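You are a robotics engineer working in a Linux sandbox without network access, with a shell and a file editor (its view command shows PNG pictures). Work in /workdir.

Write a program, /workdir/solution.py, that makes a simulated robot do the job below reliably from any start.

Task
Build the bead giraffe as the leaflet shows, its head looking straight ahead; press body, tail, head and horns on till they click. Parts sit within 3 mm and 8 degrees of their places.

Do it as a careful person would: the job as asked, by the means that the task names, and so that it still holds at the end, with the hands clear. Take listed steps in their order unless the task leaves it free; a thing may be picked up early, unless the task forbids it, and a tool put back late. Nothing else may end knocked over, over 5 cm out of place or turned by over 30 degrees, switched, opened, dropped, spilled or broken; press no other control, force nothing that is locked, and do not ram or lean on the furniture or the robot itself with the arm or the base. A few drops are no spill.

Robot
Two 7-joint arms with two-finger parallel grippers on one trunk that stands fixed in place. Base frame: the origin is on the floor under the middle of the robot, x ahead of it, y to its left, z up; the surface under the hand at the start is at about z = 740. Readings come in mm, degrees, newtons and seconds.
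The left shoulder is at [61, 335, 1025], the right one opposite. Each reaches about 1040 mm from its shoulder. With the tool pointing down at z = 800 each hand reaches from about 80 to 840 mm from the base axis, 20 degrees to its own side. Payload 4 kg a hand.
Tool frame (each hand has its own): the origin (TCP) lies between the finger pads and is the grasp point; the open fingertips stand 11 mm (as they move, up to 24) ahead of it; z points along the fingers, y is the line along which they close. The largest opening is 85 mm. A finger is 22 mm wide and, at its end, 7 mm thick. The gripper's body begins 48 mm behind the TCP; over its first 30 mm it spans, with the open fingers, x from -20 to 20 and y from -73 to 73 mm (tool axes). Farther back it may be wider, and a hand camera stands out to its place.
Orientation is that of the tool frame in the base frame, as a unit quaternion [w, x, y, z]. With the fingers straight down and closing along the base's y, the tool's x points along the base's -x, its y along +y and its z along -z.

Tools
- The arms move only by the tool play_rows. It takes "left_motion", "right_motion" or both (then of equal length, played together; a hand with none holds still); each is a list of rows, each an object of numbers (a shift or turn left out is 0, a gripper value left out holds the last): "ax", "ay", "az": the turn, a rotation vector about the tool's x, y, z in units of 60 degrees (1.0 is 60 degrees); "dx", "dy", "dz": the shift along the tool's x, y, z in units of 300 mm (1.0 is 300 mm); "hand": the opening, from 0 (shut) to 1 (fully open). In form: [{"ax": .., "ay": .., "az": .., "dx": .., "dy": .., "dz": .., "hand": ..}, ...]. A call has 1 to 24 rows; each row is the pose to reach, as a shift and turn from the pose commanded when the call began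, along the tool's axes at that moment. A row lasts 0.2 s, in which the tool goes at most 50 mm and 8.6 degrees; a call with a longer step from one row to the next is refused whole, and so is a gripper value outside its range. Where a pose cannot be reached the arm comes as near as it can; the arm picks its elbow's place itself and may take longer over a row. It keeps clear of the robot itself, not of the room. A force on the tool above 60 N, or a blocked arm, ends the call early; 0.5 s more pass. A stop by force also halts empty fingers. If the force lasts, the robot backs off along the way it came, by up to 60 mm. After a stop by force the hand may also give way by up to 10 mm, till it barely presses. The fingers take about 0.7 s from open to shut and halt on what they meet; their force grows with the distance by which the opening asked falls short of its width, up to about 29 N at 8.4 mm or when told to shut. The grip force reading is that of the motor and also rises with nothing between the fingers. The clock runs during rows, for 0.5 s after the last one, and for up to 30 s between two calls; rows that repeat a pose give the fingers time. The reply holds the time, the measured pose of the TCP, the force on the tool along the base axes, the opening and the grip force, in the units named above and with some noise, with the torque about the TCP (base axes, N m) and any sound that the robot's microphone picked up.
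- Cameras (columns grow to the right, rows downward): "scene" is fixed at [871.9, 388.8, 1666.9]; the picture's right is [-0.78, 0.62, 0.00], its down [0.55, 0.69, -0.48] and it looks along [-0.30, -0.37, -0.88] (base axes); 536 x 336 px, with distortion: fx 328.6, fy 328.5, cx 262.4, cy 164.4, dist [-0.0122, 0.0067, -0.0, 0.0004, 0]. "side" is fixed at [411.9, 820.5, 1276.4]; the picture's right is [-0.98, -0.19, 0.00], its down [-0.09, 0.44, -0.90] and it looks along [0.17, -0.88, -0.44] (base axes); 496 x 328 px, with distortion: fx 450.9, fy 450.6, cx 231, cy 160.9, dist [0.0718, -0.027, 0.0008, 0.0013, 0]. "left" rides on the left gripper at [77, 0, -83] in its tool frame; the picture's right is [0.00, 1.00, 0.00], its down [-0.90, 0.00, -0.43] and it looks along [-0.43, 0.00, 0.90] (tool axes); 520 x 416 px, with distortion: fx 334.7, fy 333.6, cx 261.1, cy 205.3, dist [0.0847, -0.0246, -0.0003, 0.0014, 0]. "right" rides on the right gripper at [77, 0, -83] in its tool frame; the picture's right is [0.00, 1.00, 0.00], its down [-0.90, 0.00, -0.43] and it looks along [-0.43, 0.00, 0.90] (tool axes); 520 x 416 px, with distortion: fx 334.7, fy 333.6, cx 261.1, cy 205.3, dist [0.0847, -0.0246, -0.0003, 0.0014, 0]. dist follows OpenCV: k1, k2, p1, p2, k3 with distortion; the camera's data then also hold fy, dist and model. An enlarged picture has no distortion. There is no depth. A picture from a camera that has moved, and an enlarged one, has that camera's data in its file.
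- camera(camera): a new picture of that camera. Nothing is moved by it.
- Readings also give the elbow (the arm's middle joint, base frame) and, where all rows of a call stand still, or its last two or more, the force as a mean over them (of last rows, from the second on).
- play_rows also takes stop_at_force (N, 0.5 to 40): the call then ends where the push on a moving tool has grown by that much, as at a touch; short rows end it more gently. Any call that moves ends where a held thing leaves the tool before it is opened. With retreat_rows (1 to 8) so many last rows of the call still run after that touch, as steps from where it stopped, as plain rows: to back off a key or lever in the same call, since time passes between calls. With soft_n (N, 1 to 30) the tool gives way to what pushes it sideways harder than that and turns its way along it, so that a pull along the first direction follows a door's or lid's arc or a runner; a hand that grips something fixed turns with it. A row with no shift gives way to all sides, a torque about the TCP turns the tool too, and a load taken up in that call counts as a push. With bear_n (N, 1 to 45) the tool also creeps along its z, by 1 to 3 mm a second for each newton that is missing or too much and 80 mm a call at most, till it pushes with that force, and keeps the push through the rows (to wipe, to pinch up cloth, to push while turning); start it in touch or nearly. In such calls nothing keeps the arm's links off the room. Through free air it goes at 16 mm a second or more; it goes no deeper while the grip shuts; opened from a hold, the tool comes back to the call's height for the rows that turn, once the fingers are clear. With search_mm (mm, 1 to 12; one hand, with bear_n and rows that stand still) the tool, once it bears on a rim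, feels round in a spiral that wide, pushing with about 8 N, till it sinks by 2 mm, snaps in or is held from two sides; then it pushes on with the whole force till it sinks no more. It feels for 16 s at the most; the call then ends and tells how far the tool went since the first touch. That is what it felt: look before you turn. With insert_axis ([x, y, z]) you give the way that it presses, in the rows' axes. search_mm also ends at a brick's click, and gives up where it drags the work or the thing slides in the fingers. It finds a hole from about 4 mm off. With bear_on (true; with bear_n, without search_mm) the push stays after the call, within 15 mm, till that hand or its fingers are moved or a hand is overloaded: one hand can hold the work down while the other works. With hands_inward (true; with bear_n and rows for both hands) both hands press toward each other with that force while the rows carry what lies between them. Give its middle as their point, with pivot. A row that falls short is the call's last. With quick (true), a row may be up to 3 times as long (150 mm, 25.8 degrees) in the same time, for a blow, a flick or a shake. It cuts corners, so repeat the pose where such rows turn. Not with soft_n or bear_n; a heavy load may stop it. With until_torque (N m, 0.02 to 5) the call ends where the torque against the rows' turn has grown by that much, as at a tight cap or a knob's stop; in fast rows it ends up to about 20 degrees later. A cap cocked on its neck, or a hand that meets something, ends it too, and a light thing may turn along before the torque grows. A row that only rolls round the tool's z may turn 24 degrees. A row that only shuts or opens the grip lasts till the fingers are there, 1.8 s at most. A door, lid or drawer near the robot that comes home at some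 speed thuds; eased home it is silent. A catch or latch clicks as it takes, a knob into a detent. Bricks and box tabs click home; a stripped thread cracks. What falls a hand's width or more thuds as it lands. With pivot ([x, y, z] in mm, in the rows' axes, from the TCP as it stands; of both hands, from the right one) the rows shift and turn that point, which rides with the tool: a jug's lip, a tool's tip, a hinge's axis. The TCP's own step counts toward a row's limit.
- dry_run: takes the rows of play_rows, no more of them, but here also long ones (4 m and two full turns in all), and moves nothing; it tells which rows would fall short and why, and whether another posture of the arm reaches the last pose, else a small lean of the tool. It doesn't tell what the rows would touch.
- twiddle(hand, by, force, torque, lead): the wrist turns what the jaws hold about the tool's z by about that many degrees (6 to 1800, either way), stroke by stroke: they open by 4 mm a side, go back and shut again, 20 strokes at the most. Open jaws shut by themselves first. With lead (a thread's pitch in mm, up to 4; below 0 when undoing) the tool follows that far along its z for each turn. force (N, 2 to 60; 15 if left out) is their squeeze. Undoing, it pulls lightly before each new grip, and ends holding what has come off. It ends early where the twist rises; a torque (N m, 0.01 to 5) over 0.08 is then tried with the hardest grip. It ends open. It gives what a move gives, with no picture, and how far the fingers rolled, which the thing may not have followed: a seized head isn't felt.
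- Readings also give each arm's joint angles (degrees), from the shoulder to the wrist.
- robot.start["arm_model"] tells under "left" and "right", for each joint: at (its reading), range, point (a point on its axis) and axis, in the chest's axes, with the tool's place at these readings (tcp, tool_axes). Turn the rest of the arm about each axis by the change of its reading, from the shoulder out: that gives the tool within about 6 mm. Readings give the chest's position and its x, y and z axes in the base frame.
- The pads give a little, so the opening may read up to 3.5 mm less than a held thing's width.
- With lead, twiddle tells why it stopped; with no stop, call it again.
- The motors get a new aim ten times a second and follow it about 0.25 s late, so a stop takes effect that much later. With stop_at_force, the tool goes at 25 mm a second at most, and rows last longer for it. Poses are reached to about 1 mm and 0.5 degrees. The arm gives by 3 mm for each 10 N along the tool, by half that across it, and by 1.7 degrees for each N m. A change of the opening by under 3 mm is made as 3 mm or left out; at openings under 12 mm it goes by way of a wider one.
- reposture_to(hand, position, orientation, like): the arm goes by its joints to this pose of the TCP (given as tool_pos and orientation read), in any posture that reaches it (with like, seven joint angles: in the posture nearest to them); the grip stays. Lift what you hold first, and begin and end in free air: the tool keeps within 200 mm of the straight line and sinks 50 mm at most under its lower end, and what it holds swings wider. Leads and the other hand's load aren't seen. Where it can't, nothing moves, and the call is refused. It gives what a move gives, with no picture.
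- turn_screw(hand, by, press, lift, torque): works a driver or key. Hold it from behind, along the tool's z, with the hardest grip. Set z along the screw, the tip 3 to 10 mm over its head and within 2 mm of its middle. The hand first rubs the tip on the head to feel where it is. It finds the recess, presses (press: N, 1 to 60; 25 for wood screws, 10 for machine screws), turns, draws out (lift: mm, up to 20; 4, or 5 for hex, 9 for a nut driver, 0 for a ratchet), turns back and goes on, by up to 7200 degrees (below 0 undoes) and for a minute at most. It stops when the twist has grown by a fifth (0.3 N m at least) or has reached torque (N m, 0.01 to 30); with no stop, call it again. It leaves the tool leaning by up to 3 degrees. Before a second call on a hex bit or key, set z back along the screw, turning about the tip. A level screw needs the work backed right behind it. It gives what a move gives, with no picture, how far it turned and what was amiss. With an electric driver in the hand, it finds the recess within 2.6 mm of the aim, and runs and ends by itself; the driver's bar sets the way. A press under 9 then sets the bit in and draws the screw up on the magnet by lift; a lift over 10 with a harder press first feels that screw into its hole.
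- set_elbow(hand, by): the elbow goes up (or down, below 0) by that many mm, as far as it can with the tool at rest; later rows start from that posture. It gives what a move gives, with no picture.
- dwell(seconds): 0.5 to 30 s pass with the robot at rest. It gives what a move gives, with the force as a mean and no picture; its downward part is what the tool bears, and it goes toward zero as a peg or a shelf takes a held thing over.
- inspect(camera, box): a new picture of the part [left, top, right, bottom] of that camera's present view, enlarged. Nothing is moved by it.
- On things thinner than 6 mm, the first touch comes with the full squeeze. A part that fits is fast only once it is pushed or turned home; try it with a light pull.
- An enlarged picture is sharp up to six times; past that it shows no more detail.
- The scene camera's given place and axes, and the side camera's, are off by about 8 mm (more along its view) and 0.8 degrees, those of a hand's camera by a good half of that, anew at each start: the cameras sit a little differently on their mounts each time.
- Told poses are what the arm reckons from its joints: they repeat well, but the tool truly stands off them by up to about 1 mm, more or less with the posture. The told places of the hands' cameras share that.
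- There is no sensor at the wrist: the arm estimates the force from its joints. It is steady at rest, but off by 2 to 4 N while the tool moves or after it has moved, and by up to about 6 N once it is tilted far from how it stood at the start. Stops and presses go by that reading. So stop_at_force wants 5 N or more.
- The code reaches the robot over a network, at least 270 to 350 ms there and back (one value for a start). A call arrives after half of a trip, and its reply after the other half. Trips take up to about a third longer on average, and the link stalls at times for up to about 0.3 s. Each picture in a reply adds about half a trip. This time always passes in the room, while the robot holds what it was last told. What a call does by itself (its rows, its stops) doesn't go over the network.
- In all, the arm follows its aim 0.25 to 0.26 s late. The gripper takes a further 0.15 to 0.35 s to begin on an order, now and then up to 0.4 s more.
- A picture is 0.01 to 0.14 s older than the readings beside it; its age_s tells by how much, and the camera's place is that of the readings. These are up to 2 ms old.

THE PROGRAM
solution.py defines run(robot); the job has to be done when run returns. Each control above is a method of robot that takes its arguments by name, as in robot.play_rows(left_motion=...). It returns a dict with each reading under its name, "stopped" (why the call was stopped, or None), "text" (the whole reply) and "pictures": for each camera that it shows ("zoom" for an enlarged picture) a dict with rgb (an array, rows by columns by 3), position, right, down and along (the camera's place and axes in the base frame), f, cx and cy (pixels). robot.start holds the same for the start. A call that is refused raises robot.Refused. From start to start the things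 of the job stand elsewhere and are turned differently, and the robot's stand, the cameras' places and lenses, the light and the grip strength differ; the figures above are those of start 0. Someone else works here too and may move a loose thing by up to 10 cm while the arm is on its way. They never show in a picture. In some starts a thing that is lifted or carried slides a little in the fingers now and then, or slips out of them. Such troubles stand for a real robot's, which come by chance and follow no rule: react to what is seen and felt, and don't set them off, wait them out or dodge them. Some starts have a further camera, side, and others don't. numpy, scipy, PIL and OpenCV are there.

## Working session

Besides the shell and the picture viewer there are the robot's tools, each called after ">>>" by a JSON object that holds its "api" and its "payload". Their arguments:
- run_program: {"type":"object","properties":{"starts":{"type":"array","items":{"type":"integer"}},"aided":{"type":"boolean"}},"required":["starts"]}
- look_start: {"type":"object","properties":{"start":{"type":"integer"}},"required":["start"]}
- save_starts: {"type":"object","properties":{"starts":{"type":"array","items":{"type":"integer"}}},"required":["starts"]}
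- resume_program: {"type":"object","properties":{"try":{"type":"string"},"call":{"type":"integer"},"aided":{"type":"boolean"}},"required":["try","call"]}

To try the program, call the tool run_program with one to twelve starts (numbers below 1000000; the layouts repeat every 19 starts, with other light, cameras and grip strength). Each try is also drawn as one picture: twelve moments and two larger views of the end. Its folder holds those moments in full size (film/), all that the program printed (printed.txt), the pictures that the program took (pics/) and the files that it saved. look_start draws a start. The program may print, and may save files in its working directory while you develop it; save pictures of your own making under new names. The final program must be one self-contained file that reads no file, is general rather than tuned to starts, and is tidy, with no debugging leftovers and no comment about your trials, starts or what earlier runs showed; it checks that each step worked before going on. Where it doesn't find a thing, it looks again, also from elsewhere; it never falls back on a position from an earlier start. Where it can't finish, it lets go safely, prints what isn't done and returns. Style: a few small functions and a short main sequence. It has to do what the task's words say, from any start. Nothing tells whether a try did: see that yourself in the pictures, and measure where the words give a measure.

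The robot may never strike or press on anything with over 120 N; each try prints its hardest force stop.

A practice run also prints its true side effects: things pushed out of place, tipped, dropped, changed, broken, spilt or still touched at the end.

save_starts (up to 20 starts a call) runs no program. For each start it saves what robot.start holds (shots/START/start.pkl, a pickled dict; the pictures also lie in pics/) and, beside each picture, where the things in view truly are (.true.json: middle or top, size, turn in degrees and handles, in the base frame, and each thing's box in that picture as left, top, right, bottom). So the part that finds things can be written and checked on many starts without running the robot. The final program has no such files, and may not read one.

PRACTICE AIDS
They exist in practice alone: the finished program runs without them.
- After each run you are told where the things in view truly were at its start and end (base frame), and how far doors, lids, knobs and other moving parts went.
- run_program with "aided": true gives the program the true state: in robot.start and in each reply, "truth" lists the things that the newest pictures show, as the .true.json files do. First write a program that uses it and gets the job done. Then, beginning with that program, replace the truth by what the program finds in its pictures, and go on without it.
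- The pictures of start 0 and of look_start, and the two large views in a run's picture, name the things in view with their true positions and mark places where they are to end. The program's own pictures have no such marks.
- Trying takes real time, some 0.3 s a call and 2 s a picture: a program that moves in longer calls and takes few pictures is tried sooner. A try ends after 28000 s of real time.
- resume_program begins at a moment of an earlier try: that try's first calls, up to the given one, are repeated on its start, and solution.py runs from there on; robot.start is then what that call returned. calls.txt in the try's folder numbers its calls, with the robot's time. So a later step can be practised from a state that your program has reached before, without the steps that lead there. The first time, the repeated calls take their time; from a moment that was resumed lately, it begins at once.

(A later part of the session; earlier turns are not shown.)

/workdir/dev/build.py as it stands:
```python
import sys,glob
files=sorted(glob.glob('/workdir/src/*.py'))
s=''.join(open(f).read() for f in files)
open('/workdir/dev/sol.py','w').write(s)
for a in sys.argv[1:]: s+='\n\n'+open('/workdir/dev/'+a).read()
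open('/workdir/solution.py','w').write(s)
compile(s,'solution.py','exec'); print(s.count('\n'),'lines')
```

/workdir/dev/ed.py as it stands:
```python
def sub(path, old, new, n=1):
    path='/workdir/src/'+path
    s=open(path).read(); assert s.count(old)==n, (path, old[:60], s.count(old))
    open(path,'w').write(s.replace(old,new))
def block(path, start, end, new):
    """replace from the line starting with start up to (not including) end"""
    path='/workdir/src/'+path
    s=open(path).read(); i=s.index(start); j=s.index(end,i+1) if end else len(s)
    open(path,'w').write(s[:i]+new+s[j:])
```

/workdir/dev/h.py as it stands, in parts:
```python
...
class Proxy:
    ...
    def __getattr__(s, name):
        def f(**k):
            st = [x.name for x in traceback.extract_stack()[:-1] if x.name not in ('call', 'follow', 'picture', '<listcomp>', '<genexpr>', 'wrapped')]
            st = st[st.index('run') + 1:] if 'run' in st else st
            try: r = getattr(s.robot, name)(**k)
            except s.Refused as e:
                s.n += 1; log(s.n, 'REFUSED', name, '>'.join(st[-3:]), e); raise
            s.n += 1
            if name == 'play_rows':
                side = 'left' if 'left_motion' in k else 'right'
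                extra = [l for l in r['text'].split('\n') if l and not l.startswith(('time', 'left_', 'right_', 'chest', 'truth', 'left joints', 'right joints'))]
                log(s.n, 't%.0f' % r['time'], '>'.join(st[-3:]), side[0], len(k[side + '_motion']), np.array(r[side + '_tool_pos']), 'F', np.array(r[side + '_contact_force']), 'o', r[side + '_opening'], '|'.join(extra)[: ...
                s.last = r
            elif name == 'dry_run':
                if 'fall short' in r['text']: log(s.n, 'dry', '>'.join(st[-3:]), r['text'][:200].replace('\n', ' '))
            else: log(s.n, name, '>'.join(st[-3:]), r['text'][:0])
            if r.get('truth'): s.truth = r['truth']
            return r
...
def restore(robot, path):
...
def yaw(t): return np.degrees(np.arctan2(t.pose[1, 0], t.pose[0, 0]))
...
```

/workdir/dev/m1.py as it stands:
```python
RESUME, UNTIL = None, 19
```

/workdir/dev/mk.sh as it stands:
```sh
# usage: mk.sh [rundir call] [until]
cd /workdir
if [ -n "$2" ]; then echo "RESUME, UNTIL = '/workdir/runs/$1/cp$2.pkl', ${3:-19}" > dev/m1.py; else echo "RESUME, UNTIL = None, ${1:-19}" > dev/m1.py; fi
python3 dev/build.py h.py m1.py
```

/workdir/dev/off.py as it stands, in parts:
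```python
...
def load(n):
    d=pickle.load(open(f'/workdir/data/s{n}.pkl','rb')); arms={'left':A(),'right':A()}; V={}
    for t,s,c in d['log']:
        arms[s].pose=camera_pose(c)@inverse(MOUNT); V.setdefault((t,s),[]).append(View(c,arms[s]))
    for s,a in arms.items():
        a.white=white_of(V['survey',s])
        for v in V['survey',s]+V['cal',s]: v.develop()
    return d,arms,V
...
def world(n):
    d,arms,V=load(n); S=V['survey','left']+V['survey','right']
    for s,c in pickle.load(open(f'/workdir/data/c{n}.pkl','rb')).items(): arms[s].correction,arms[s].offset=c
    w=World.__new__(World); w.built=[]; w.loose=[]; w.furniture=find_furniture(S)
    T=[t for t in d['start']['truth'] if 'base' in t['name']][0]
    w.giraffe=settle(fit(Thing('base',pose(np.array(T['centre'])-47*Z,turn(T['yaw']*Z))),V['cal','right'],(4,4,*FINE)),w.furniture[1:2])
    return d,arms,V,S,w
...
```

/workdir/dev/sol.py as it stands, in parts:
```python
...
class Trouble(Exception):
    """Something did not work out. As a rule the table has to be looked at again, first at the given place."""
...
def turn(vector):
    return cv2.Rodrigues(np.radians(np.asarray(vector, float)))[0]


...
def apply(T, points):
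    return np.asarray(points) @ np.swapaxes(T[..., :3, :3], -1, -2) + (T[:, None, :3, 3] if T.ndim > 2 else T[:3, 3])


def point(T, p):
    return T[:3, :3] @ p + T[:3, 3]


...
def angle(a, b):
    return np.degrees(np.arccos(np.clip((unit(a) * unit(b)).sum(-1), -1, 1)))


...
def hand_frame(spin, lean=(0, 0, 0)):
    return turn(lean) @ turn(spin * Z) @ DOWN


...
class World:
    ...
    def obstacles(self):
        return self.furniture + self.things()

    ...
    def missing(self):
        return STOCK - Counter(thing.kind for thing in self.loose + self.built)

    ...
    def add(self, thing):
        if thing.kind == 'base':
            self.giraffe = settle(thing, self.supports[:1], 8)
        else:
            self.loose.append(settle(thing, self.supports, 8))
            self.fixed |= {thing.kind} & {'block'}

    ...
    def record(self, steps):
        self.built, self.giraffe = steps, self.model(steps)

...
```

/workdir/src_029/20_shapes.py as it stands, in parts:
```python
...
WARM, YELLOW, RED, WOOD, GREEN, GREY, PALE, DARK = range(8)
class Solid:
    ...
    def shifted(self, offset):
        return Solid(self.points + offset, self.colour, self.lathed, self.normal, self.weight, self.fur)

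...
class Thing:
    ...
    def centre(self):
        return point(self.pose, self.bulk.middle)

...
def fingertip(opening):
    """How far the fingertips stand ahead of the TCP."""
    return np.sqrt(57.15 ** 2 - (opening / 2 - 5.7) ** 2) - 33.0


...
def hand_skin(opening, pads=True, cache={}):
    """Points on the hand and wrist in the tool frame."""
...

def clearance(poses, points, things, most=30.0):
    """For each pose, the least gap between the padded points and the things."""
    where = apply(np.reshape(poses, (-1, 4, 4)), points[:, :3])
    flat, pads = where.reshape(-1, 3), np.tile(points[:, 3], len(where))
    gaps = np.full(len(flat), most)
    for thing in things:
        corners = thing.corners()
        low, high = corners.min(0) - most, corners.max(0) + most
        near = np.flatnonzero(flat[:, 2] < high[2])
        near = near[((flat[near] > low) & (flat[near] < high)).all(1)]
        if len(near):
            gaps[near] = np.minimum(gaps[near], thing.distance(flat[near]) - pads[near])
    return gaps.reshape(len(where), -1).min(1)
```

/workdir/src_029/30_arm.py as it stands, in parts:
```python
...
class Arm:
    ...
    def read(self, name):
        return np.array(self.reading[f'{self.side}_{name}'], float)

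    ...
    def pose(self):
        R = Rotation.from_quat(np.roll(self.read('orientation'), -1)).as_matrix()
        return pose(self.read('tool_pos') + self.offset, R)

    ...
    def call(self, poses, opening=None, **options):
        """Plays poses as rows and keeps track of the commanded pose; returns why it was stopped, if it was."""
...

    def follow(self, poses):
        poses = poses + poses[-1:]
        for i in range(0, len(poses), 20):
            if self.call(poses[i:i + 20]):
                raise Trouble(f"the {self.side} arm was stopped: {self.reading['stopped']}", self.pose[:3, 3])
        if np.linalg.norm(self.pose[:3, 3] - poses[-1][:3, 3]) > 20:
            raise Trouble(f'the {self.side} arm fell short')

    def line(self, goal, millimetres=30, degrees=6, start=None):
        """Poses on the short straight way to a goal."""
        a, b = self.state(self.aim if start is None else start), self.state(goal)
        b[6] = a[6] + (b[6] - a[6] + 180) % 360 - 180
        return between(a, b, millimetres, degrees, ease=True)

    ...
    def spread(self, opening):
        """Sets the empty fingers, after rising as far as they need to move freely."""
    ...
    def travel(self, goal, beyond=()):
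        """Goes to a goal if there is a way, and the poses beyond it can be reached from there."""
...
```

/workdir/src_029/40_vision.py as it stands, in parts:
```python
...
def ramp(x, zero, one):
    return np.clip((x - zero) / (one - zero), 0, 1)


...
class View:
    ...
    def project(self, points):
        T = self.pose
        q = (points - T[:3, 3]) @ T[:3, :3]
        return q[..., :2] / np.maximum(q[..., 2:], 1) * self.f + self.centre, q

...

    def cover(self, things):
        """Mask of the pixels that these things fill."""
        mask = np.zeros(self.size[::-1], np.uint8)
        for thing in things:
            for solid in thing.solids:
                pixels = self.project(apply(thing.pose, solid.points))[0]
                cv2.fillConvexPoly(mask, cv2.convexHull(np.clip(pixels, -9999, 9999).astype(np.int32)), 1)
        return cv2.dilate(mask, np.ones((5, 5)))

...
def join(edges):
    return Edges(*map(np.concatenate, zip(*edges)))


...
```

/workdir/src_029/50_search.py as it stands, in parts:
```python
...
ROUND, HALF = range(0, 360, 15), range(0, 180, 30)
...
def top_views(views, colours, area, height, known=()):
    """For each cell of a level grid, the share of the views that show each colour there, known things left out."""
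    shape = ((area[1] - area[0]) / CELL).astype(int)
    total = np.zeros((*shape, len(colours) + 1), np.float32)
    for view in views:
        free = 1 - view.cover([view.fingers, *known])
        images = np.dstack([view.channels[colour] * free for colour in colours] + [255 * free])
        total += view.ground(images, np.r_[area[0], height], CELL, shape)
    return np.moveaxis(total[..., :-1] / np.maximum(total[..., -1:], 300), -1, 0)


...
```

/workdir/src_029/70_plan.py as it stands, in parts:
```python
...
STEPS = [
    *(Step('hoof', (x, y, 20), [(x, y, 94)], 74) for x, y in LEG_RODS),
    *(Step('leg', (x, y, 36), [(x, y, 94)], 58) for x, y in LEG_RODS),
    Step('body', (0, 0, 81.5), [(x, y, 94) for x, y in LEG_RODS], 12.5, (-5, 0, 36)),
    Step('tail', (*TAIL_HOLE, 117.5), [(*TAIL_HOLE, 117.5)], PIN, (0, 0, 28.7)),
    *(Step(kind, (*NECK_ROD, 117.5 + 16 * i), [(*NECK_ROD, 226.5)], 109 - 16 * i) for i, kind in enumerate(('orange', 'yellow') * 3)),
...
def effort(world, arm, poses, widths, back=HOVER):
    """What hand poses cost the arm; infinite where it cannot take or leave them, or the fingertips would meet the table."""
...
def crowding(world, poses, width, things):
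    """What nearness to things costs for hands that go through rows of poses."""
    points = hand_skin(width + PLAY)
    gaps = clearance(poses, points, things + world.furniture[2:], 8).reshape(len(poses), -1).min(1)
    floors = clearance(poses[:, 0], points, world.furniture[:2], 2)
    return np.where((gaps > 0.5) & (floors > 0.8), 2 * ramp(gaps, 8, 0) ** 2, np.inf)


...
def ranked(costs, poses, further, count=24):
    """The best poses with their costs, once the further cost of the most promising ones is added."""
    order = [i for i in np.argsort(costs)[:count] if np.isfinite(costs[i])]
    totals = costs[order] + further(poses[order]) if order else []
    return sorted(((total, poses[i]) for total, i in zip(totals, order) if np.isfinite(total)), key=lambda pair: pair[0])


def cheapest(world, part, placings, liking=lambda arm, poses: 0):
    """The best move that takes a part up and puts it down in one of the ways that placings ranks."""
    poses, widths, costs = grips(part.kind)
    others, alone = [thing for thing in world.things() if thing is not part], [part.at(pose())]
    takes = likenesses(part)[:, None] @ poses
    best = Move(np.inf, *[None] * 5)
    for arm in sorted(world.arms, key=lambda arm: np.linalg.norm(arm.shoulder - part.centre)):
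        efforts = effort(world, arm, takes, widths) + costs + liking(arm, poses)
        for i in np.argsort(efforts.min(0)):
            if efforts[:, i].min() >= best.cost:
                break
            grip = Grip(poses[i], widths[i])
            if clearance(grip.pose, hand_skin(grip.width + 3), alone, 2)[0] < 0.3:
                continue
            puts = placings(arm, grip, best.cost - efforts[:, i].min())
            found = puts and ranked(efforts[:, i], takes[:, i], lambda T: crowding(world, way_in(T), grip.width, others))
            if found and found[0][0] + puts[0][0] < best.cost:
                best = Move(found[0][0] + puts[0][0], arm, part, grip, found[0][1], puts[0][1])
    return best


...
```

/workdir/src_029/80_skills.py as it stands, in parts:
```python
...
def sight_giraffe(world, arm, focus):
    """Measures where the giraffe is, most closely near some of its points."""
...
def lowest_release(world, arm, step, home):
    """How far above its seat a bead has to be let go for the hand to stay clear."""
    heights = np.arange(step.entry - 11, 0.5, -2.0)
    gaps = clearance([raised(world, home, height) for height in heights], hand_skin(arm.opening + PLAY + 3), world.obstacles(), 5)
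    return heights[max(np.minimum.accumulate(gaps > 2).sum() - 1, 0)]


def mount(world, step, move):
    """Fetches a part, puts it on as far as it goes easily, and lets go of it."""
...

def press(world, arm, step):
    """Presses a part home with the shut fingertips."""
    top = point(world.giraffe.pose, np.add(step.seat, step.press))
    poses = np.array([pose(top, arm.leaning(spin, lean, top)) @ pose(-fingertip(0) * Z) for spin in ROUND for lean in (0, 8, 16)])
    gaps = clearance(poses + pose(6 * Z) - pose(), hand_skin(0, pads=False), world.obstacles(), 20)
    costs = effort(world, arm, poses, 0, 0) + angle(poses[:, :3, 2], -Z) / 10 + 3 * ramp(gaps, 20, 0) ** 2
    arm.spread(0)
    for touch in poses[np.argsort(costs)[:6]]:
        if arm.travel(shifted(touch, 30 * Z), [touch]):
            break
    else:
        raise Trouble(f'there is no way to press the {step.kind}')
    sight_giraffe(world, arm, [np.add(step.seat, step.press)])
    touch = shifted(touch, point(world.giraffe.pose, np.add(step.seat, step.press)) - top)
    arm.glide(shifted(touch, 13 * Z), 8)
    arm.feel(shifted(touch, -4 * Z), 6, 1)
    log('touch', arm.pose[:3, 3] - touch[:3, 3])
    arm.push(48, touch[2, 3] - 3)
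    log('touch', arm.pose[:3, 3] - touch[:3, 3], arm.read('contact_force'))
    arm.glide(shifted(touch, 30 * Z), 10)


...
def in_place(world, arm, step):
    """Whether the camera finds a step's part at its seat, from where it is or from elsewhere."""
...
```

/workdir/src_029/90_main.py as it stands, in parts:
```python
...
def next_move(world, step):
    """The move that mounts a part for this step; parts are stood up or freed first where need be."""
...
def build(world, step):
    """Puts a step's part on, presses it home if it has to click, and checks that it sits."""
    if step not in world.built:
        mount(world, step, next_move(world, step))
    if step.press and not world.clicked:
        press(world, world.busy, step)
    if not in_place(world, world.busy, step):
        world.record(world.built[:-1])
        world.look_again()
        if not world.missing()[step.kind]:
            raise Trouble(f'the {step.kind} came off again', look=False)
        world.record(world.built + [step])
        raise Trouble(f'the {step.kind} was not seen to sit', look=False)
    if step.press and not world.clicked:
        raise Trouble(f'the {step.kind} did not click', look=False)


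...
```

```bash
cd /workdir/dev && cat > e30.py <<'EOF'
from ed import *
sub('20_shapes.py', "gaps = np.full(len(flat), most)", "gaps = np.full(len(flat), float(most))")
sub('20_shapes.py', "def clearance(poses, points, things, most=30.0):", "def clearance(poses, points, things, most=30):")
sub('70_plan.py', "np.where((gaps > 0.5) & (floors > 0.8),", "np.where((gaps > 1) & (floors > 1),")
sub('70_plan.py', "alone, 2)[0] < 0.3:", "alone, 2)[0] < 1:")
sub('80_skills.py', "np.minimum.accumulate(gaps > 2)", "np.minimum.accumulate(gaps > 3)")
block('30_arm.py', "    def follow(self, poses):", "    def line(", '''    def follow(self, poses, retrace=True):
        """Plays poses; where the arm cannot follow them, it goes back the way it came."""
        poses = [self.aim] + poses + poses[-1:]
        for i in range(1, len(poses), 20):
            if self.call(poses[i:i + 20]):
                raise Trouble(f"the {self.side} arm was stopped: {self.reading['stopped']}", self.pose[:3, 3])
            misses = np.abs((self.pose - poses[:i + 20]) * (100, 100, 100, 1)).max((1, 2))
            if misses[-1] > 20:
                if retrace:
                    self.follow(self.line(poses[misses.argmin()]) + poses[:misses.argmin()][::-1], retrace=False)
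                raise Trouble(f'the {self.side} arm fell short', look=False)

''')
block('80_skills.py', "def press(world", "    sight_giraffe(world, arm, [np.add", '''def pressings(world, arm, top):
    """The hand's poses in which the shut fingertips touch a place from above, the best first."""
    leans = [0 * X] + [turn(heading * Z) @ (lean * X) for heading in ROUND[::3] for lean in (8, 16)]
    poses = np.array([pose(top, hand_frame(spin, lean)) @ pose(-fingertip(0) * Z) for spin in ROUND for lean in leans])

    def nearness(poses):
        gaps = clearance(poses + pose(6 * Z) - pose(), hand_skin(0, pads=False), world.obstacles(), 20)
        return np.where(gaps > 6, 6 * ramp(gaps, 20, 0) ** 2, np.inf)

    return ranked(effort(world, arm, poses, 0, 0) + angle(poses[:, :3, 2], -Z) / 10, poses, nearness, len(poses))


def press(world, arm, step):
    """Presses a part home with the shut fingertips."""
    top = point(world.giraffe.pose, np.add(step.seat, step.press))
    arm.spread(0)
    for _, touch in pressings(world, arm, top)[:8]:
        arm.tried.append(touch)
        if arm.travel(shifted(touch, 30 * Z), [touch]):
            break
    else:
        raise Trouble(f'there is no way to press the {step.kind}', look=False)
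''')
sub('40_vision.py', '''    def cover(self, things):
        """Mask of the pixels that these things fill."""
        mask = np.zeros(self.size[::-1], np.uint8)
        for thing in things:
            for solid in thing.solids:
                pixels = self.project(apply(thing.pose, solid.points))[0]
                cv2.fillConvexPoly(mask, cv2.convexHull(np.clip(pixels, -9999, 9999).astype(np.int32)), 1)
''', '''    def cover(self, things, height):
        """Mask of the pixels that these things fill, but for the base's plate if it lies below a height."""
        mask = np.zeros(self.size[::-1], np.uint8)
        for thing in things:
            for solid in thing.solids:
                corners = apply(thing.pose, solid.points)
                if solid.colour != GREEN or corners[:, 2].max() > height:
                    pixels = np.clip(self.project(corners)[0], -9999, 9999)
                    cv2.fillConvexPoly(mask, cv2.convexHull(pixels.astype(np.int32)), 1)
''')
sub('50_search.py', "view.cover([view.fingers, *known])", "view.cover([view.fingers, *known], height)")
sub('90_main.py', '''    if step not in world.built:
        mount(world, step, next_move(world, step))
''', '''    if step not in world.built and world.missing()[step.kind] and in_place(world, world.busy, step):
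        world.record(world.built + [step])  # it has dropped into place
    if step not in world.built:
        mount(world, step, next_move(world, step))
''')
EOF
python3 e30.py && grep -n "cover(" ../src/*.py && cd .. && python3 dev/build.py && cat > dev/o21.py <<'EOF'
exec(open('sol.py').read()); UNTIL=99; RESUME=None
exec(open('h.py').read())
import glob
LOG=sys.stdout
for run in sorted(glob.glob('../runs/02[89]_start*')):
    cps=sorted(glob.glob(run+'/cp*.pkl'), key=lambda f:int(f.split('cp')[-1][:-4]))
    w=restore(None,cps[-1]); out=[]
    for i in (8,9,16,17,18):
        step=STEPS[i]; w.record(STEPS[:i+1]); top = point(w.giraffe.pose, np.add(step.seat, step.press))
        for arm in w.arms:
            arm.tried=[]
            r=pressings(w,arm,top)
            if r:
                T=r[0][1]; g=clearance(shifted(T,6*Z),hand_skin(0,pads=False),w.obstacles())[0]
                out.append('%s%.1f/%.0f/%.0f'%(arm.side[0],r[0][0],angle(T[:3,2],-Z),g))
            else: out.append('none')
        out.append('|')
    print(run[8:], w.giraffe.centre[:2].round(), round(yaw(w.giraffe)), *out)
EOF
cd dev; time python3 o21.py
```

```text
../src/40_vision.py:69:    def cover(self, things, height):
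../src/50_search.py:52:        free = 1 - view.cover([view.fingers, *known], height)
../src/90_main.py:97:def recover(world, trouble):
../src/90_main.py:114:                recover(world, trouble)
1753 lines
028_start19 [533. -45.] -90 l3.3/8/7 r3.3/8/7 | l1.2/0/11 r1.2/0/11 | l1.7/0/11 r1.2/0/11 | l2.1/8/11 r1.2/0/11 | l2.1/0/11 r1.2/0/11 |
028_start21 [583. -41.] -90 l3.3/8/7 r3.3/8/7 | l1.2/0/11 r1.2/0/11 | l2.5/8/10 r1.2/0/11 | l3.0/8/11 r1.2/0/11 | l2.4/8/11 r1.2/0/11 |
028_start24 [358. 123.] 89 l3.2/8/7 r3.2/8/7 | l1.2/0/11 r1.2/0/11 | l1.2/0/11 r1.2/0/11 | l1.2/0/11 r1.2/0/11 | l1.2/0/11 r1.2/0/11 |
028_start27 [586. -95.] -89 l3.1/8/8 r3.1/8/8 | l1.2/0/11 r1.2/0/11 | l3.5/16/9 r1.2/0/11 | l3.4/16/10 r1.2/0/11 | l3.2/16/10 r1.2/0/11 |
028_start28 [531. 104.] -90 l3.3/8/7 r3.8/16/8 | l1.2/0/11 r1.8/0/11 | l1.2/0/11 r1.5/0/11 | l1.2/0/11 r2.1/8/11 | l1.2/0/11 r1.8/0/11 |
028_start29 [618.  50.] 21 l2.7/8/9 r2.7/8/9 | l1.2/0/11 r1.2/0/11 | l2.3/8/10 r3.6/16/9 | l2.1/8/11 r3.6/16/10 | l2.4/8/11 r3.5/16/10 |
029_start31 [399. -48.] -161 l3.1/8/8 r3.1/8/8 | l1.2/0/11 r1.2/0/11 | l1.2/0/11 r1.2/0/11 | l1.2/0/11 r1.2/0/11 | l1.2/0/11 r1.2/0/11 |
029_start32 [550.  87.] 50 l2.8/8/9 r2.8/8/9 | l1.2/0/11 r1.2/0/11 | l1.2/0/11 r3.0/8/10 | l1.2/0/11 r3.1/16/10 | l1.2/0/11 r3.2/16/10 |
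029_start33 [534. -95.] -90 l3.4/8/7 r3.4/8/7 | l1.2/0/11 r1.2/0/11 | l2.4/8/10 r1.2/0/11 | l2.8/8/11 r1.2/0/11 | l2.3/8/11 r1.2/0/11 |
029_start34 [583.  11.] -89 l3.3/8/7 r3.3/8/7 | l1.2/0/11 r1.2/0/11 | l2.1/0/11 r1.3/0/11 | l2.1/8/11 r1.9/0/11 | l2.1/8/11 r1.3/0/11 |
029_start35 [532. -62.] 92 l3.1/8/8 r3.0/8/8 | l1.2/0/11 r1.2/0/11 | l1.2/0/11 r1.2/0/11 | l1.2/0/11 r1.2/0/11 | l1.4/0/11 r1.2/0/11 |
029_start36 [583. -44.] -90 l3.3/8/7 r3.3/8/7 | l1.2/0/11 r1.2/0/11 | l2.5/8/10 r1.2/0/11 | l3.1/8/11 r1.2/0/11 | l2.4/8/11 r1.2/0/11 |
real	0m24.118s
user	0m27.106s
sys	0m1.045s
```

```bash
cd /workdir && bash dev/mk.sh 029_start31 761 10; head -3 runs/029_start31/calls.txt
```

```text
1906 lines
1 0.2 s dry_run
2 4.6 s play_rows
3 8.0 s reposture_to
```

>>> {"api": "resume_program", "payload": {"try": "029_start31", "call": 761}}

```text
start 31: the program ran to its end; ended at 1501 s after 79 calls; force stops 1, the hardest at 69 N; side effects: gi tail is still touched; picture: runs/030_start31/film.png
truly, at the start (base frame, mm): giraffe base middle [484.0, -86.0, 791.0], turned -156.0 degrees; hoof bead middle [612.0, 39.0, 754.0], turned -133.0 degrees; leg bead middle [709.0, 78.0, 768.0], turned -146.0 degrees; hoof bead middle [531.0, 81.0, 754.0], turned 63.0 degrees; leg bead middle [741.0, -9.0, 768.0], turned 138.0 degrees; hoof bead middle [462.0, -188.0, 748.0], turned -77.0 degrees; leg bead middle [639.0, -75.0, 768.0], turned -139.0 degrees; hoof bead middle [352.0, 61.0, 748.0], turned -146.0 degrees; leg bead middle [754.0, 29.0, 768.0], turned -145.0 degrees; neck bead middle [496.0, 28.0, 748.0], turned 2.0 degrees; neck bead middle [521.0, -197.0, 754.0], turned -81.0 degrees; neck bead middle [617.0, -35.0, 754.0], turned -15.0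 degrees; neck bead middle [445.0, 63.0, 748.0], turned -102.0 degrees; neck bead middle [656.0, 53.0, 754.0], turned 106.0 degrees; neck bead middle [784.0, -79.0, 754.0], turned -154.0 degrees; giraffe body middle [778.0, -285.0, 773.0], turned 70.0 degrees
truly, at the end (base frame, mm): giraffe base middle [399.0, -48.0, 787.0], turned -161.0 degrees; hoof bead middle [426.0, -24.0, 768.0], turned 93.0 degrees; leg bead middle [362.0, -40.0, 798.0], turned 71.0 degrees; hoof bead middle [435.0, -51.0, 768.0], turned -32.0 degrees; leg bead middle [435.0, -50.0, 798.0], turned -19.0 degrees; hoof bead middle [362.0, -40.0, 768.0], turned -27.0 degrees; leg bead middle [375.0, -76.0, 798.0], turned 131.0 degrees; hoof bead middle [374.0, -76.0, 768.0], turned -164.0 degrees; leg bead middle [426.0, -24.0, 798.0], turned 130.0 degrees; neck bead middle [496.0, 28.0, 748.0], turned 2.0 degrees; neck bead middle [521.0, -197.0, 754.0], turned -81.0 degrees; neck bead middle [617.0, -35.0, 754.0], turned -15.0 degrees; neck bead middle [445.0, 63.0, 748.0], turned -102.0 degrees; neck bead middle [656.0, 53.0, 754.0], turned 106.0 degrees; neck bead middle [784.0, -79.0, 754.0], turned -154.0 degrees; giraffe body middle [399.0, -48.0, 894.0], turned -161.0 degrees
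Not done: the right arm found no way back; Not done: not put on: tail, orange, yellow, orange, yellow, orange, yellow, head, horn, horn; Not done: the right arm found no way back
```

```bash
cd /workdir; head -30 runs/030_start31/log.txt | cut -c1-330; python3 - <<'EOF'
import pickle,glob,numpy as np
for f in ['runs/029_start31/cp761.pkl']+glob.glob('runs/030_start31/cp*.pkl'):
    d=pickle.load(open(f,'rb')); r=d['arms'][1]['reading']; print(f, r['right_joint angles'], r['right_tool_pos'], r['right_orientation'], r['right_elbow'])
print(d['start']['arm_model']['right']['range'])
EOF
```

```text
  plan_mount cpu0 r c1.1 w20 tip[-2.9  0.  12.8] lean54/30 b62 tail[ 714.2 -395.2  748.9] y-158.1 t84.1 s0.60
762 t1432 pick>spread>grip r 3 [426.8 -39.6 970.4] F [ 1.  -1.5  1.2] o 36.8 stops so far: 1, the hardest at 69 N
764 t1438 mount>pick>travel r 20 [ 656.9 -386.8  935.4] F [ 0.9  0.3 -0.3] o 36.8 stops so far: 1, the hardest at 69 N
765 t1440 mount>pick>travel r 6 [ 656.3 -386.5  797.2] F [ 0.8 -1.6 -1.4] o 36.8 stops so far: 1, the hardest at 69 N
766 inspect pick>zoom>zoom 
  fit pick tail[ 713.1 -396.8  748.9] y172.8 t84.1 s0.60 moved [-1.2 -1.6 -0. ] [0.  0.  0.7] match 0.66
767 t1443 mount>pick>glide r 6 [ 680.4 -392.8  778.5] F [ 1.3 -0.9 -0.5] o 36.8 stops so far: 1, the hardest at 69 N
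768 t1446 mount>pick>feel r 9 [ 700.1 -394.8  765.2] F [ 0.2  0.6 -0.5] o 36.8 stops so far: 1, the hardest at 69 N
769 t1448 mount>pick>grip r 3 [ 700.1 -394.5  765.4] F [ 1.2  0.3 -0.6] o 20.4 stops so far: 1, the hardest at 69 N
770 t1450 mount>pick>glide r 7 [ 699.6 -395.1  790.1] F [ 0.7 -0.1 -2.4] o 20.4 stops so far: 1, the hardest at 69 N
772 t1458 engage>approach>travel r 20 [ 521.2 -141.1  935.6] F [ 1.9 -0.5 -0.2] o 20.4 stops so far: 1, the hardest at 69 N
773 t1459 engage>approach>travel r 6 [471.4 -70.9 935.4] F [ 1.1 -1.  -0.9] o 20.4 right hand out of reach, approached as far as the arm can: row 3 (row 3: joint 6, 7 at its end (1 is at the shoulder); short by 7.0 mm and 1.0 degrees)|stops so far: 1, the hardest at 69 N
774 t1460 engage>approach>travel r 20 [469.8 -69.  934.2] F [2.2 0.1 0.2] o 20.4 right hand out of reach, approached as far as the arm can: row 1 (row 1: joint 6, 7 at its end (1 is at the shoulder); short by 6.0 mm and 1.0 degrees)|stops so far: 1, the hardest at 69 N
TROUBLE the right arm fell short
775 t1462 recover>empty_hands>grip r 3 [469.8 -69.1 933.9] F [2.1 0.2 0.3] o 20.4 stops so far: 1, the hardest at 69 N
776 dry park>travel>in_reach right hand would fall short: row 1, 2 (row 1: joint 6, 7 at its end (1 is at the shoulder); short by 116.0 mm and 0.0 degrees; another posture of the arm reaches the last pose)
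777 dry park>travel>in_reach right hand would fall short: row 1, 2, 3 (row 1: joint 6, 7 at its end (1 is at the shoulder); short by 93.0 mm and 0.0 degrees; another posture of the arm reaches the last pose)
778 dry park>travel>in_reach right hand would fall short: row 1, 2, 3, 4, 5, 6, 7 (row 1: joint 6, 7 at its end (1 is at the shoulder); short by 116.0 mm and 0.0 degrees; another posture of the arm reaches the last pose)
779 dry park>travel>in_reach right hand would fall short: row 1, 2, 3, 4, 5, 6, 7, 8 (row 1: joint 6, 7 at its end (1 is at the shoulder); short by 93.0 mm and 0.0 degrees; another posture of the arm reaches the last pose)
780 dry park>travel>in_reach right hand would fall short: row 1, 2 (row 1: joint 6, 7 at its end (1 is at the shoulder); short by 82.0 mm and 0.0 degrees; another posture of the arm reaches the last pose)
TROUBLE the right arm found no way back
781 t1466 recover>empty_hands>grip r 3 [469.8 -69.1 934. ] F [2.1 0.2 0.3] o 20.4 stops so far: 1, the hardest at 69 N
782 dry park>travel>in_reach right hand would fall short: row 1, 2 (row 1: joint 6, 7 at its end (1 is at the shoulder); short by 116.0 mm and 0.0 degrees; another posture of the arm reaches the last pose)
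783 dry park>travel>in_reach right hand would fall short: row 1, 2, 3 (row 1: joint 6, 7 at its end (1 is at the shoulder); short by 93.0 mm and 0.0 degrees; another posture of the arm reaches the last pose)
784 dry park>travel>in_reach right hand would fall short: row 1, 2, 3, 4, 5, 6, 7 (row 1: joint 6, 7 at its end (1 is at the shoulder); short by 116.0 mm and 0.0 degrees; another posture of the arm reaches the last pose)
785 dry park>travel>in_reach right hand would fall short: row 1, 2, 3, 4, 5, 6, 7, 8 (row 1: joint 6, 7 at its end (1 is at the shoulder); short by 93.0 mm and 0.0 degrees; another posture of the arm reaches the last pose)
786 dry park>travel>in_reach right hand would fall short: row 1, 2 (row 1: joint 6, 7 at its end (1 is at the shoulder); short by 82.0 mm and 0.0 degrees; another posture of the arm reaches the last pose)
TROUBLE the right arm found no way back
787 t1469 recover>empty_hands>grip r 3 [469.8 -69.1 934. ] F [2.1 0.1 0.3] o 20.4 stops so far: 1, the hardest at 69 N
788 dry park>travel>in_reach right hand would fall short: row 1, 2 (row 1: joint 6, 7 at its end (1 is at the shoulder); short by 116.0 mm and 0.0 degrees; another posture of the arm reaches the last pose)
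runs/029_start31/cp761.pkl [11.4, 19.8, -34.9, 103.4, 16.9, 46.1, -123.5] [426.9, -39.6, 970.5] [-0.126, 0.812, -0.569, 0.035] [198.0, -309.1, 1422.1]
runs/030_start31/cp804.pkl [56.6, 64.7, 86.4, 70.9, 116.2, -117.2, -175.2] [469.8, -69.1, 934.0] [-0.023, 0.977, -0.088, -0.191] [280.0, -16.1, 1198.8]
[[-175.0, 175.0], [-126.0, 126.0], [-175.0, 175.0], [2.0, 145.0], [-175.0, 175.0], [-117.0, 117.0], [-175.0, 175.0]]
```

```bash
cd /workdir/dev && python3 - <<'EOF'
from ed import *
sub('30_arm.py', '''                if retrace:
                    self.follow(self.line(poses[misses.argmin()]) + poses[:misses.argmin()][::-1], retrace=False)
''', '''                passed = poses[:misses.argmin()][::-1]
                if retrace and passed:
                    self.follow(self.line(passed[0]) + passed, retrace=False)
''')
s=open('h.py').read()
s=s.replace("""'o', r[side + '_opening'], '|'.join(extra)[:260])""","""'o', r[side + '_opening'], 'J' + ','.join('%.0f' % q for q in r[side + '_joint angles']), '|'.join(e for e in extra if not e.startswith('stops so far'))[:260])""")
open('h.py','w').write(s)
EOF
cd .. && bash dev/mk.sh 029_start31 761 10
```

```text
1907 lines
```

>>> {"api": "resume_program", "payload": {"try": "029_start31", "call": 761}}

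```text
start 31: the program ran to its end; ended at 1758 s after 149 calls; force stops 0; side effects: none; picture: runs/031_start31/film.png
truly, at the start (base frame, mm): giraffe base middle [484.0, -86.0, 791.0], turned -156.0 degrees; hoof bead middle [612.0, 39.0, 754.0], turned -133.0 degrees; leg bead middle [709.0, 78.0, 768.0], turned -146.0 degrees; hoof bead middle [531.0, 81.0, 754.0], turned 63.0 degrees; leg bead middle [741.0, -9.0, 768.0], turned 138.0 degrees; hoof bead middle [462.0, -188.0, 748.0], turned -77.0 degrees; leg bead middle [639.0, -75.0, 768.0], turned -139.0 degrees; hoof bead middle [352.0, 61.0, 748.0], turned -146.0 degrees; leg bead middle [754.0, 29.0, 768.0], turned -145.0 degrees; neck bead middle [496.0, 28.0, 748.0], turned 2.0 degrees; neck bead middle [521.0, -197.0, 754.0], turned -81.0 degrees; neck bead middle [617.0, -35.0, 754.0], turned -15.0 degrees; neck bead middle [445.0, 63.0, 748.0], turned -102.0 degrees; neck bead middle [656.0, 53.0, 754.0], turned 106.0 degrees; neck bead middle [784.0, -79.0, 754.0], turned -154.0 degrees; giraffe body middle [778.0, -285.0, 773.0], turned 70.0 degrees
truly, at the end (base frame, mm): giraffe base middle [395.0, -51.0, 787.0], turned -166.0 degrees; hoof bead middle [423.0, -30.0, 768.0], turned 88.0 degrees; leg bead middle [358.0, -41.0, 798.0], turned 66.0 degrees; hoof bead middle [430.0, -57.0, 768.0], turned -37.0 degrees; leg bead middle [431.0, -57.0, 798.0], turned -24.0 degrees; hoof bead middle [358.0, -41.0, 768.0], turned -32.0 degrees; leg bead middle [368.0, -78.0, 798.0], turned 125.0 degrees; hoof bead middle [367.0, -77.0, 768.0], turned -169.0 degrees; leg bead middle [424.0, -30.0, 798.0], turned 124.0 degrees; neck bead middle [496.0, 28.0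, 748.0], turned 2.0 degrees; neck bead middle [521.0, -197.0, 754.0], turned -81.0 degrees; neck bead middle [617.0, -35.0, 754.0], turned -15.0 degrees; neck bead middle [445.0, 63.0, 748.0], turned -102.0 degrees; neck bead middle [656.0, 53.0, 754.0], turned 106.0 degrees; neck bead middle [784.0, -79.0, 754.0], turned -154.0 degrees; giraffe body middle [395.0, -51.0, 894.0], turned -166.0 degrees
Not done: stop; Not done: not put on: orange, yellow, orange, yellow, orange, yellow, head, horn, horn
```

```bash
cd /workdir && grep -v "fit fitted" runs/031_start31/log.txt | head -60 | cut -c1-200
```

```text
  plan_mount cpu0 r c1.1 w20 tip[-2.9  0.  12.8] lean54/30 b62 tail[ 714.2 -395.2  748.9] y-158.1 t84.1 s0.60
762 t1432 pick>spread>grip r 3 [426.9 -39.6 970.3] F [ 1.  -1.5  1.2] o 36.8 J11,20,-35,103,17,46,-124 
764 t1438 mount>pick>travel r 20 [ 657.  -386.2  934.6] F [ 1.1  0.3 -0.4] o 36.8 J-28,34,-34,122,147,33,-141 
765 t1440 mount>pick>travel r 6 [ 656.6 -387.1  796.8] F [ 0.5 -1.1 -1.4] o 36.8 J-28,58,-35,124,160,56,-144 
766 inspect pick>zoom>zoom 
  fit pick tail[ 713.5 -396.7  748.9] y173.2 t84.1 s0.60 moved [-0.8 -1.6 -0. ] [0.  0.  1.1] match 0.69
767 t1443 mount>pick>glide r 6 [ 680.6 -393.1  779. ] F [ 0.6 -0.7 -0.9] o 36.8 J-29,61,-34,119,163,53,-142 
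768 t1446 mount>pick>feel r 10 [ 700.  -394.5  765.1] F [ 0.8  1.2 -0.5] o 36.8 J-28,64,-33,115,163,51,-142 
769 t1448 mount>pick>grip r 3 [ 699.9 -394.5  765. ] F [ 0.8  1.3 -0.5] o 20.4 J-28,64,-33,115,163,51,-142 
770 t1451 mount>pick>glide r 7 [ 700.3 -395.1  790.6] F [ 1.5  0.1 -2.1] o 20.4 J-29,60,-34,116,161,49,-141 
772 t1458 engage>approach>travel r 20 [ 522.2 -139.8  936.6] F [ 1.4 -0.4 -0.3] o 20.4 J55,49,70,81,134,-87,-174 
773 t1460 engage>approach>travel r 6 [470.7 -70.8 935.7] F [ 2.3  0.5 -0.3] o 20.4 J56,64,86,71,116,-117,-175 right hand out of reach, approached as far as the arm can: row 3 (row 3: joint 6, 7 at its
774 t1466 engage>approach>travel r 20 [ 701.3 -393.7  862.1] F [1.6 0.2 0.3] o 20.4 J41,76,82,119,43,-65,-91 
775 t1468 engage>approach>travel r 5 [ 700.3 -395.7  790.7] F [ 1.8  0.2 -1.6] o 20.4 J40,85,77,118,32,-67,-89 
TROUBLE the right arm fell short
776 t1470 recover>empty_hands>grip r 3 [ 700.3 -395.7  790.9] F [ 1.8  0.2 -1.6] o 20.4 J40,85,77,118,32,-67,-89 
778 t1475 empty_hands>park>travel r 20 [ 590.  -417.3 1059.6] F [ 1.4  0.4 -1.5] o 20.4 J48,47,109,109,101,-73,-82 
779 t1480 empty_hands>park>travel r 19 [ 329.  -470.5 1058.9] F [ 1.8 -0.4 -1.4] o 20.4 J52,25,111,106,157,-84,-17 
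780 REFUSED reposture_to recover>empty_hands>park it found no way there; nothing moved
782 t1485 put_back>set_down>travel r 20 [ 610.4 -412.7 1059.5] F [ 0.2 -0.2 -1.1] o 20.4 J48,49,108,109,96,-71,-87 
783 t1490 put_back>set_down>travel r 20 [ 700.2 -394.7  790.4] F [ 0.5  0.  -1.8] o 20.4 J40,85,76,118,31,-67,-89 
784 t1492 put_back>set_down>glide r 6 [ 700.2 -394.9  779.5] F [ 1.3 -0.3 -1.1] o 20.4 J40,86,75,118,29,-67,-88 
785 t1496 put_back>set_down>feel r 15 [ 701.5 -393.6  766.4] F [ 0.6 -0.3 -1.5] o 20.4 J40,88,74,117,27,-67,-88 the right forearm leant on something, up to 13 N
786 t1498 put_back>set_down>glide r 2 [ 701.6 -393.6  766.4] F [ 0.6 -0.4 -1.4] o 20.4 J40,88,74,117,27,-67,-88 the right forearm leant on something, up to 13 N
787 t1499 set_down>let_go>grip r 3 [ 701.8 -394.   765.9] F [ 1.6 -0.6 -1.3] o 30.9 J40,88,74,117,27,-66,-88 the right forearm leant on something, up to 14 N
788 t1503 put_back>set_down>glide r 8 [ 655.7 -390.4  795.6] F [ 2.4 -1.  -1. ] o 30.9 J42,84,77,127,31,-72,-86 the right forearm leant on something, up to 14 N
790 t1508 recover>park>travel r 20 [ 521.8 -421.5 1059.2] F [ 2.  -0.4 -1. ] o 30.9 J53,43,115,112,112,-76,-69 
791 t1512 recover>park>travel r 15 [ 329.6 -470.4 1060.7] F [ 2.   0.7 -0.6] o 30.9 J53,25,111,106,157,-84,-17 
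792 REFUSED reposture_to persist>recover>park it found no way there; nothing moved
  plan_mount cpu0 r c2.6 w20 tip[-2.9  0.  12.8] lean55/30 b62 tail[ 715.3 -395.5  749. ] y171.4 t84.6 s0.60
793 REFUSED reposture_to pick>use>park it found no way there; nothing moved
794 t1515 pick>spread>grip r 3 [ 329.7 -470.4 1060.7] F [ 2.   0.7 -0.7] o 36.8 J53,25,111,106,157,-84,-17 
796 t1520 mount>pick>travel r 20 [ 610.8 -398.7 1060.5] F [ 2.9 -1.5 -2.1] o 36.8 J52,50,109,115,89,-69,-93 
797 t1524 mount>pick>travel r 15 [ 657.4 -387.5  797. ] F [ 0.5  0.4 -1.2] o 36.8 J42,84,76,127,29,-72,-85 
798 inspect pick>zoom>zoom 
  fit pick tail[ 715.1 -395.9  749. ] y172.5 t84.6 s0.60 moved [-0.1 -0.4 -0. ] [ 0.   0.  -0.9] match 0.67
799 t1527 mount>pick>glide r 6 [ 682.  -390.5  779. ] F [ 0.5 -0.3 -1.1] o 36.8 J41,86,75,122,28,-68,-87 
800 t1530 mount>pick>feel r 10 [ 703.1 -391.3  768.1] F [ 0.4 -0.8 -2.6] o 36.8 J40,88,74,117,27,-66,-88 the right forearm leant on something, up to 17 N
801 t1532 mount>pick>grip r 3 [ 702.9 -393.   767.7] F [-0.2  0.  -1.9] o 20.4 J40,88,74,117,27,-65,-89 the right forearm leant on something, up to 17 N
802 t1534 mount>pick>glide r 7 [ 701.  -393.7  787.4] F [ 0.6 -0.3 -1.9] o 20.4 J40,85,76,118,30,-66,-88 the right forearm leant on something, up to 13 N
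804 t1540 engage>approach>travel r 20 [ 523.8 -139.5  934.2] F [ 0.8 -0.7 -1.1] o 20.4 J58,60,88,81,121,-99,-166 
805 t1542 engage>approach>travel r 6 [474.1 -71.6 934.3] F [ 1.7 -0.7 -0.4] o 20.4 J56,65,86,70,116,-117,-175 right hand out of reach, approached as far as the arm can: row 3 (row 3: joint 6, 7 at its
806 t1547 engage>approach>travel r 20 [ 702.  -393.6  861.3] F [ 2.  -1.2 -2. ] o 20.4 J41,77,83,119,42,-66,-92 
807 t1549 engage>approach>travel r 5 [ 700.3 -393.2  786.8] F [ 0.2 -0.8 -0.9] o 20.4 J40,86,77,118,30,-67,-90 
TROUBLE the right arm fell short
808 t1550 recover>empty_hands>grip r 3 [ 700.5 -393.1  787.3] F [ 0.3 -0.8 -0.9] o 20.4 J40,86,77,118,30,-67,-90 
810 t1556 empty_hands>park>travel r 20 [ 596.6 -414.8 1060.3] F [ 0.4 -0.5 -1.5] o 20.4 J49,48,108,109,100,-72,-84 
811 t1561 empty_hands>park>travel r 20 [ 329.1 -469.4 1059.9] F [ 2.2 -0.1  0.3] o 20.4 J52,25,111,106,156,-84,-16 
812 REFUSED reposture_to recover>empty_hands>park it found no way there; nothing moved
814 t1566 put_back>set_down>travel r 20 [ 611.7 -412.1 1059.1] F [ 0.8 -0.2 -0.9] o 20.4 J49,49,108,109,97,-71,-88 
815 t1571 put_back>set_down>travel r 20 [ 702.1 -395.6  789.9] F [ 1.  -1.  -1.3] o 20.4 J41,86,77,118,30,-66,-90 
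816 t1574 put_back>set_down>glide r 6 [ 702.2 -394.6  779. ] F [ 1.6 -0.8 -1. ] o 20.4 J40,87,76,118,29,-66,-90 
817 t1577 put_back>set_down>feel r 14 [ 706.8 -390.9  774.3] F [ 1.5  0.4 -1.4] o 20.4 J40,88,75,117,27,-66,-90 the right forearm leant on something, up to 53 N|hardest press of base, trunk or arm so 
818 t1579 put_back>set_down>glide r 2 [ 706.8 -390.8  774.3] F [ 1.4  0.3 -1.3] o 20.4 J40,88,75,117,27,-66,-90 the right forearm leant on something, up to 53 N|hardest press of base, trunk or arm so 
819 t1581 set_down>let_go>grip r 3 [ 706.5 -391.   773.8] F [ 1.9  0.3 -1.3] o 30.9 J40,88,75,117,27,-66,-90 the right forearm leant on something, up to 53 N|hardest press of base, trunk or arm so far
820 t1583 put_back>set_down>glide r 8 [ 658.  -388.6  794.6] F [ 1.2 -1.2 -2. ] o 30.9 J43,85,77,126,29,-71,-87 the right forearm leant on something, up to 52 N|hardest press of base, trunk or arm so 
822 t1588 recover>park>travel r 20 [ 521.9 -420.1 1060.2] F [ 1.8 -0.6 -1.3] o 30.9 J54,43,116,112,112,-75,-70 hardest press of base, trunk or arm so far: 53 N
823 t1592 recover>park>travel r 15 [ 330.  -469.5 1059.9] F [ 1.   1.  -0.5] o 30.9 J52,24,110,106,157,-84,-18 hardest press of base, trunk or arm so far: 53 N
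824 REFUSED reposture_to persist>recover>park it found no way there; nothing moved
  plan_mount cpu0 r c2.5 w20 tip[-4.4  0.  18.9] lean5/80 b38 tail[ 719.5 -392.5  749. ] y158.0 t85.5 s0.60
```

```bash
cd /workdir
for r in runs/0[12]*/log.txt runs/03*/log.txt; do a=$(grep -c "leant" $r); b=$(grep -c "REFUSED repos" $r); [ "$a$b" != "00" ] && echo "$r leant $a refused $b"; done; python3 - <<'EOF'
import pickle,glob,numpy as np
np.set_printoptions(precision=2,suppress=True)
for f in sorted(glob.glob('/workdir/runs/02[2-9]*/cp*.pkl')):
    d=pickle.load(open(f,'rb'))
    for a,s in zip(d['arms'],('left','right')):
        q=a['reading'][s+'_joint angles']
        if q[5]<0 or q[2]>60: print(f[14:],d['tag'],s,q, a['reading'][s+'_elbow'])
m=d['start']['arm_model']
for s in m:
    print(s)
    for k,v in m[s].items(): print(k,np.array(v).tolist())
EOF
```

```text
runs/025_start26/log.txt leant 0 refused 11
runs/028_start24/log.txt leant 0 refused 1
runs/031_start31/log.txt leant 11 refused 6
023_start1/cp231.pkl 0 prepared right [157.7, -31.3, 131.6, 119.1, 26.7, 34.3, -127.1] [264.0, -397.1, 1387.0]
023_start11/cp1030.pkl looked right [82.7, -37.8, 67.1, 105.8, 34.6, 90.9, 79.7] [36.9, -582.9, 1361.1]
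023_start11/cp1139.pkl looked right [84.1, -40.3, 65.7, 105.8, 36.0, 92.6, 77.2] [42.0, -597.0, 1350.0]
023_start11/cp1247.pkl looked right [85.0, -41.3, 64.7, 105.8, 36.8, 93.6, 75.7] [45.1, -603.0, 1344.9]
023_start11/cp1356.pkl looked right [84.5, -40.8, 65.2, 105.7, 36.4, 93.2, 76.4] [42.9, -600.0, 1347.1]
023_start11/cp1464.pkl looked right [85.7, -42.4, 64.4, 105.6, 37.3, 94.4, 74.9] [48.0, -609.1, 1338.9]
023_start11/cp1573.pkl 4 hoof right [85.0, -41.3, 64.7, 105.8, 36.9, 93.7, 75.7] [45.0, -603.0, 1345.0]
023_start11/cp1595.pkl 5 leg right [85.0, -41.3, 64.7, 105.8, 36.9, 93.7, 75.7] [45.0, -603.0, 1345.0]
023_start11/cp1616.pkl 6 leg right [85.0, -41.3, 64.7, 105.8, 36.9, 93.7, 75.7] [45.0, -603.0, 1345.0]
023_start11/cp1657.pkl 7 leg right [85.0, -41.3, 64.7, 105.8, 36.9, 93.7, 75.7] [45.0, -603.0, 1345.0]
023_start11/cp1880.pkl 8 body right [175.2, -91.8, 92.4, 43.8, 54.7, 48.2, 48.6] [479.9, -353.0, 1018.0]
025_start20/cp734.pkl 19 horn left [35.1, 53.0, -73.0, 45.7, -127.9, -104.7, 174.7] [338.0, 146.9, 1283.1]
025_start26/cp488.pkl looked left [55.4, 21.5, 109.6, 105.8, 159.6, -82.2, -21.5] [161.9, 207.1, 1414.1]
025_start26/cp539.pkl 8 leg left [54.2, 55.6, 68.9, 71.6, 129.5, -85.6, -6.6] [273.1, 51.0, 1258.0]
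025_start26/cp582.pkl 9 body left [56.4, 61.5, 79.3, 66.9, 120.1, -92.0, -36.4] [275.0, 25.8, 1220.1]
025_start26/cp721.pkl 10 tail left [49.3, 29.6, 113.2, 105.7, 153.0, -87.1, -11.5] [210.0, 178.0, 1388.0]
025_start26/cp755.pkl 11 orange left [68.8, 57.0, 83.1, 56.8, 140.3, -89.1, -54.1] [199.2, 2.1, 1249.1]
025_start26/cp779.pkl 12 yellow left [48.1, 50.8, 58.3, 44.6, 138.1, -99.7, -11.2] [285.8, 89.9, 1287.1]
025_start26/cp805.pkl 13 orange left [51.6, 56.6, 79.1, 45.1, 121.4, -106.6, -153.9] [287.8, 58.9, 1251.2]
025_start30/cp1107.pkl 18 horn right [-36.4, 95.1, -92.0, 131.6, -10.0, -21.1, -76.5] [391.0, -589.1, 993.9]
028_start24/cp910.pkl 19 horn left [-95.7, -18.7, -103.0, 95.6, 161.4, -80.5, -109.9] [61.1, 189.0, 1421.0]
029_start31/cp803.pkl 9 tail right [56.2, 64.5, 86.2, 70.6, 116.5, -117.5, -175.2] [282.1, -18.0, 1200.0]
left
at [1.96, 33.74, -35.7, 77.41, 19.62, 75.0, 141.86]
range [[-175.0, 175.0], [-126.0, 126.0], [-175.0, 175.0], [2.0, 145.0], [-175.0, 175.0], [-117.0, 117.0], [-175.0, 175.0]]
point [[60.0, 330.0, -128.4], [60.2, 335.4, 0.0], [177.2, 337.7, 174.9], [290.7, 328.7, 352.0], [445.9, 199.4, 300.1], [526.3, 136.1, 272.6], [526.2, 136.0, 105.2]]
axis [[0.0, 0.0, -1.0], [0.0343, 0.9994, 0.0], [0.5551, -0.019, 0.8316], [0.5128, 0.7949, -0.3241], [0.7601, -0.5959, -0.2589], [0.617, 0.7869, 0.0002], [0.0001, 0.0002, -1.0]]
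slides [False, False, False, False, False, False, False]
tcp [526.2, 136.0, -36.9]
tool_axes [[-1.0, -0.0007, -0.0001], [-0.0007, 1.0, 0.0002], [0.0001, 0.0002, -1.0]]
right
at [-32.81, 39.47, -63.02, 81.36, 35.09, 80.19, 149.39]
range [[-175.0, 175.0], [-126.0, 126.0], [-175.0, 175.0], [2.0, 145.0], [-175.0, 175.0], [-117.0, 117.0], [-175.0, 175.0]]
point [[60.0, -330.0, -128.4], [57.1, -334.5, 0.0], [166.0, -412.3, 162.4], [276.3, -480.0, 328.4], [451.1, -370.7, 296.8], [540.9, -317.4, 278.9], [541.0, -317.2, 111.4]]
axis [[0.0, 0.0, 1.0], [0.5418, 0.8405, 0.0], [-0.5343, 0.3444, -0.772], [-0.3325, 0.754, 0.5665], [-0.8486, -0.5013, 0.1692], [-0.5086, 0.861, -0.0002], [-0.0012, -0.0005, 1.0]]
slides [False, False, False, False, False, False, False]
tcp [541.2, -317.1, -30.6]
tool_axes [[-1.0, 0.0006, -0.0012], [0.0006, 1.0, 0.0005], [0.0012, 0.0005, -1.0]]
```

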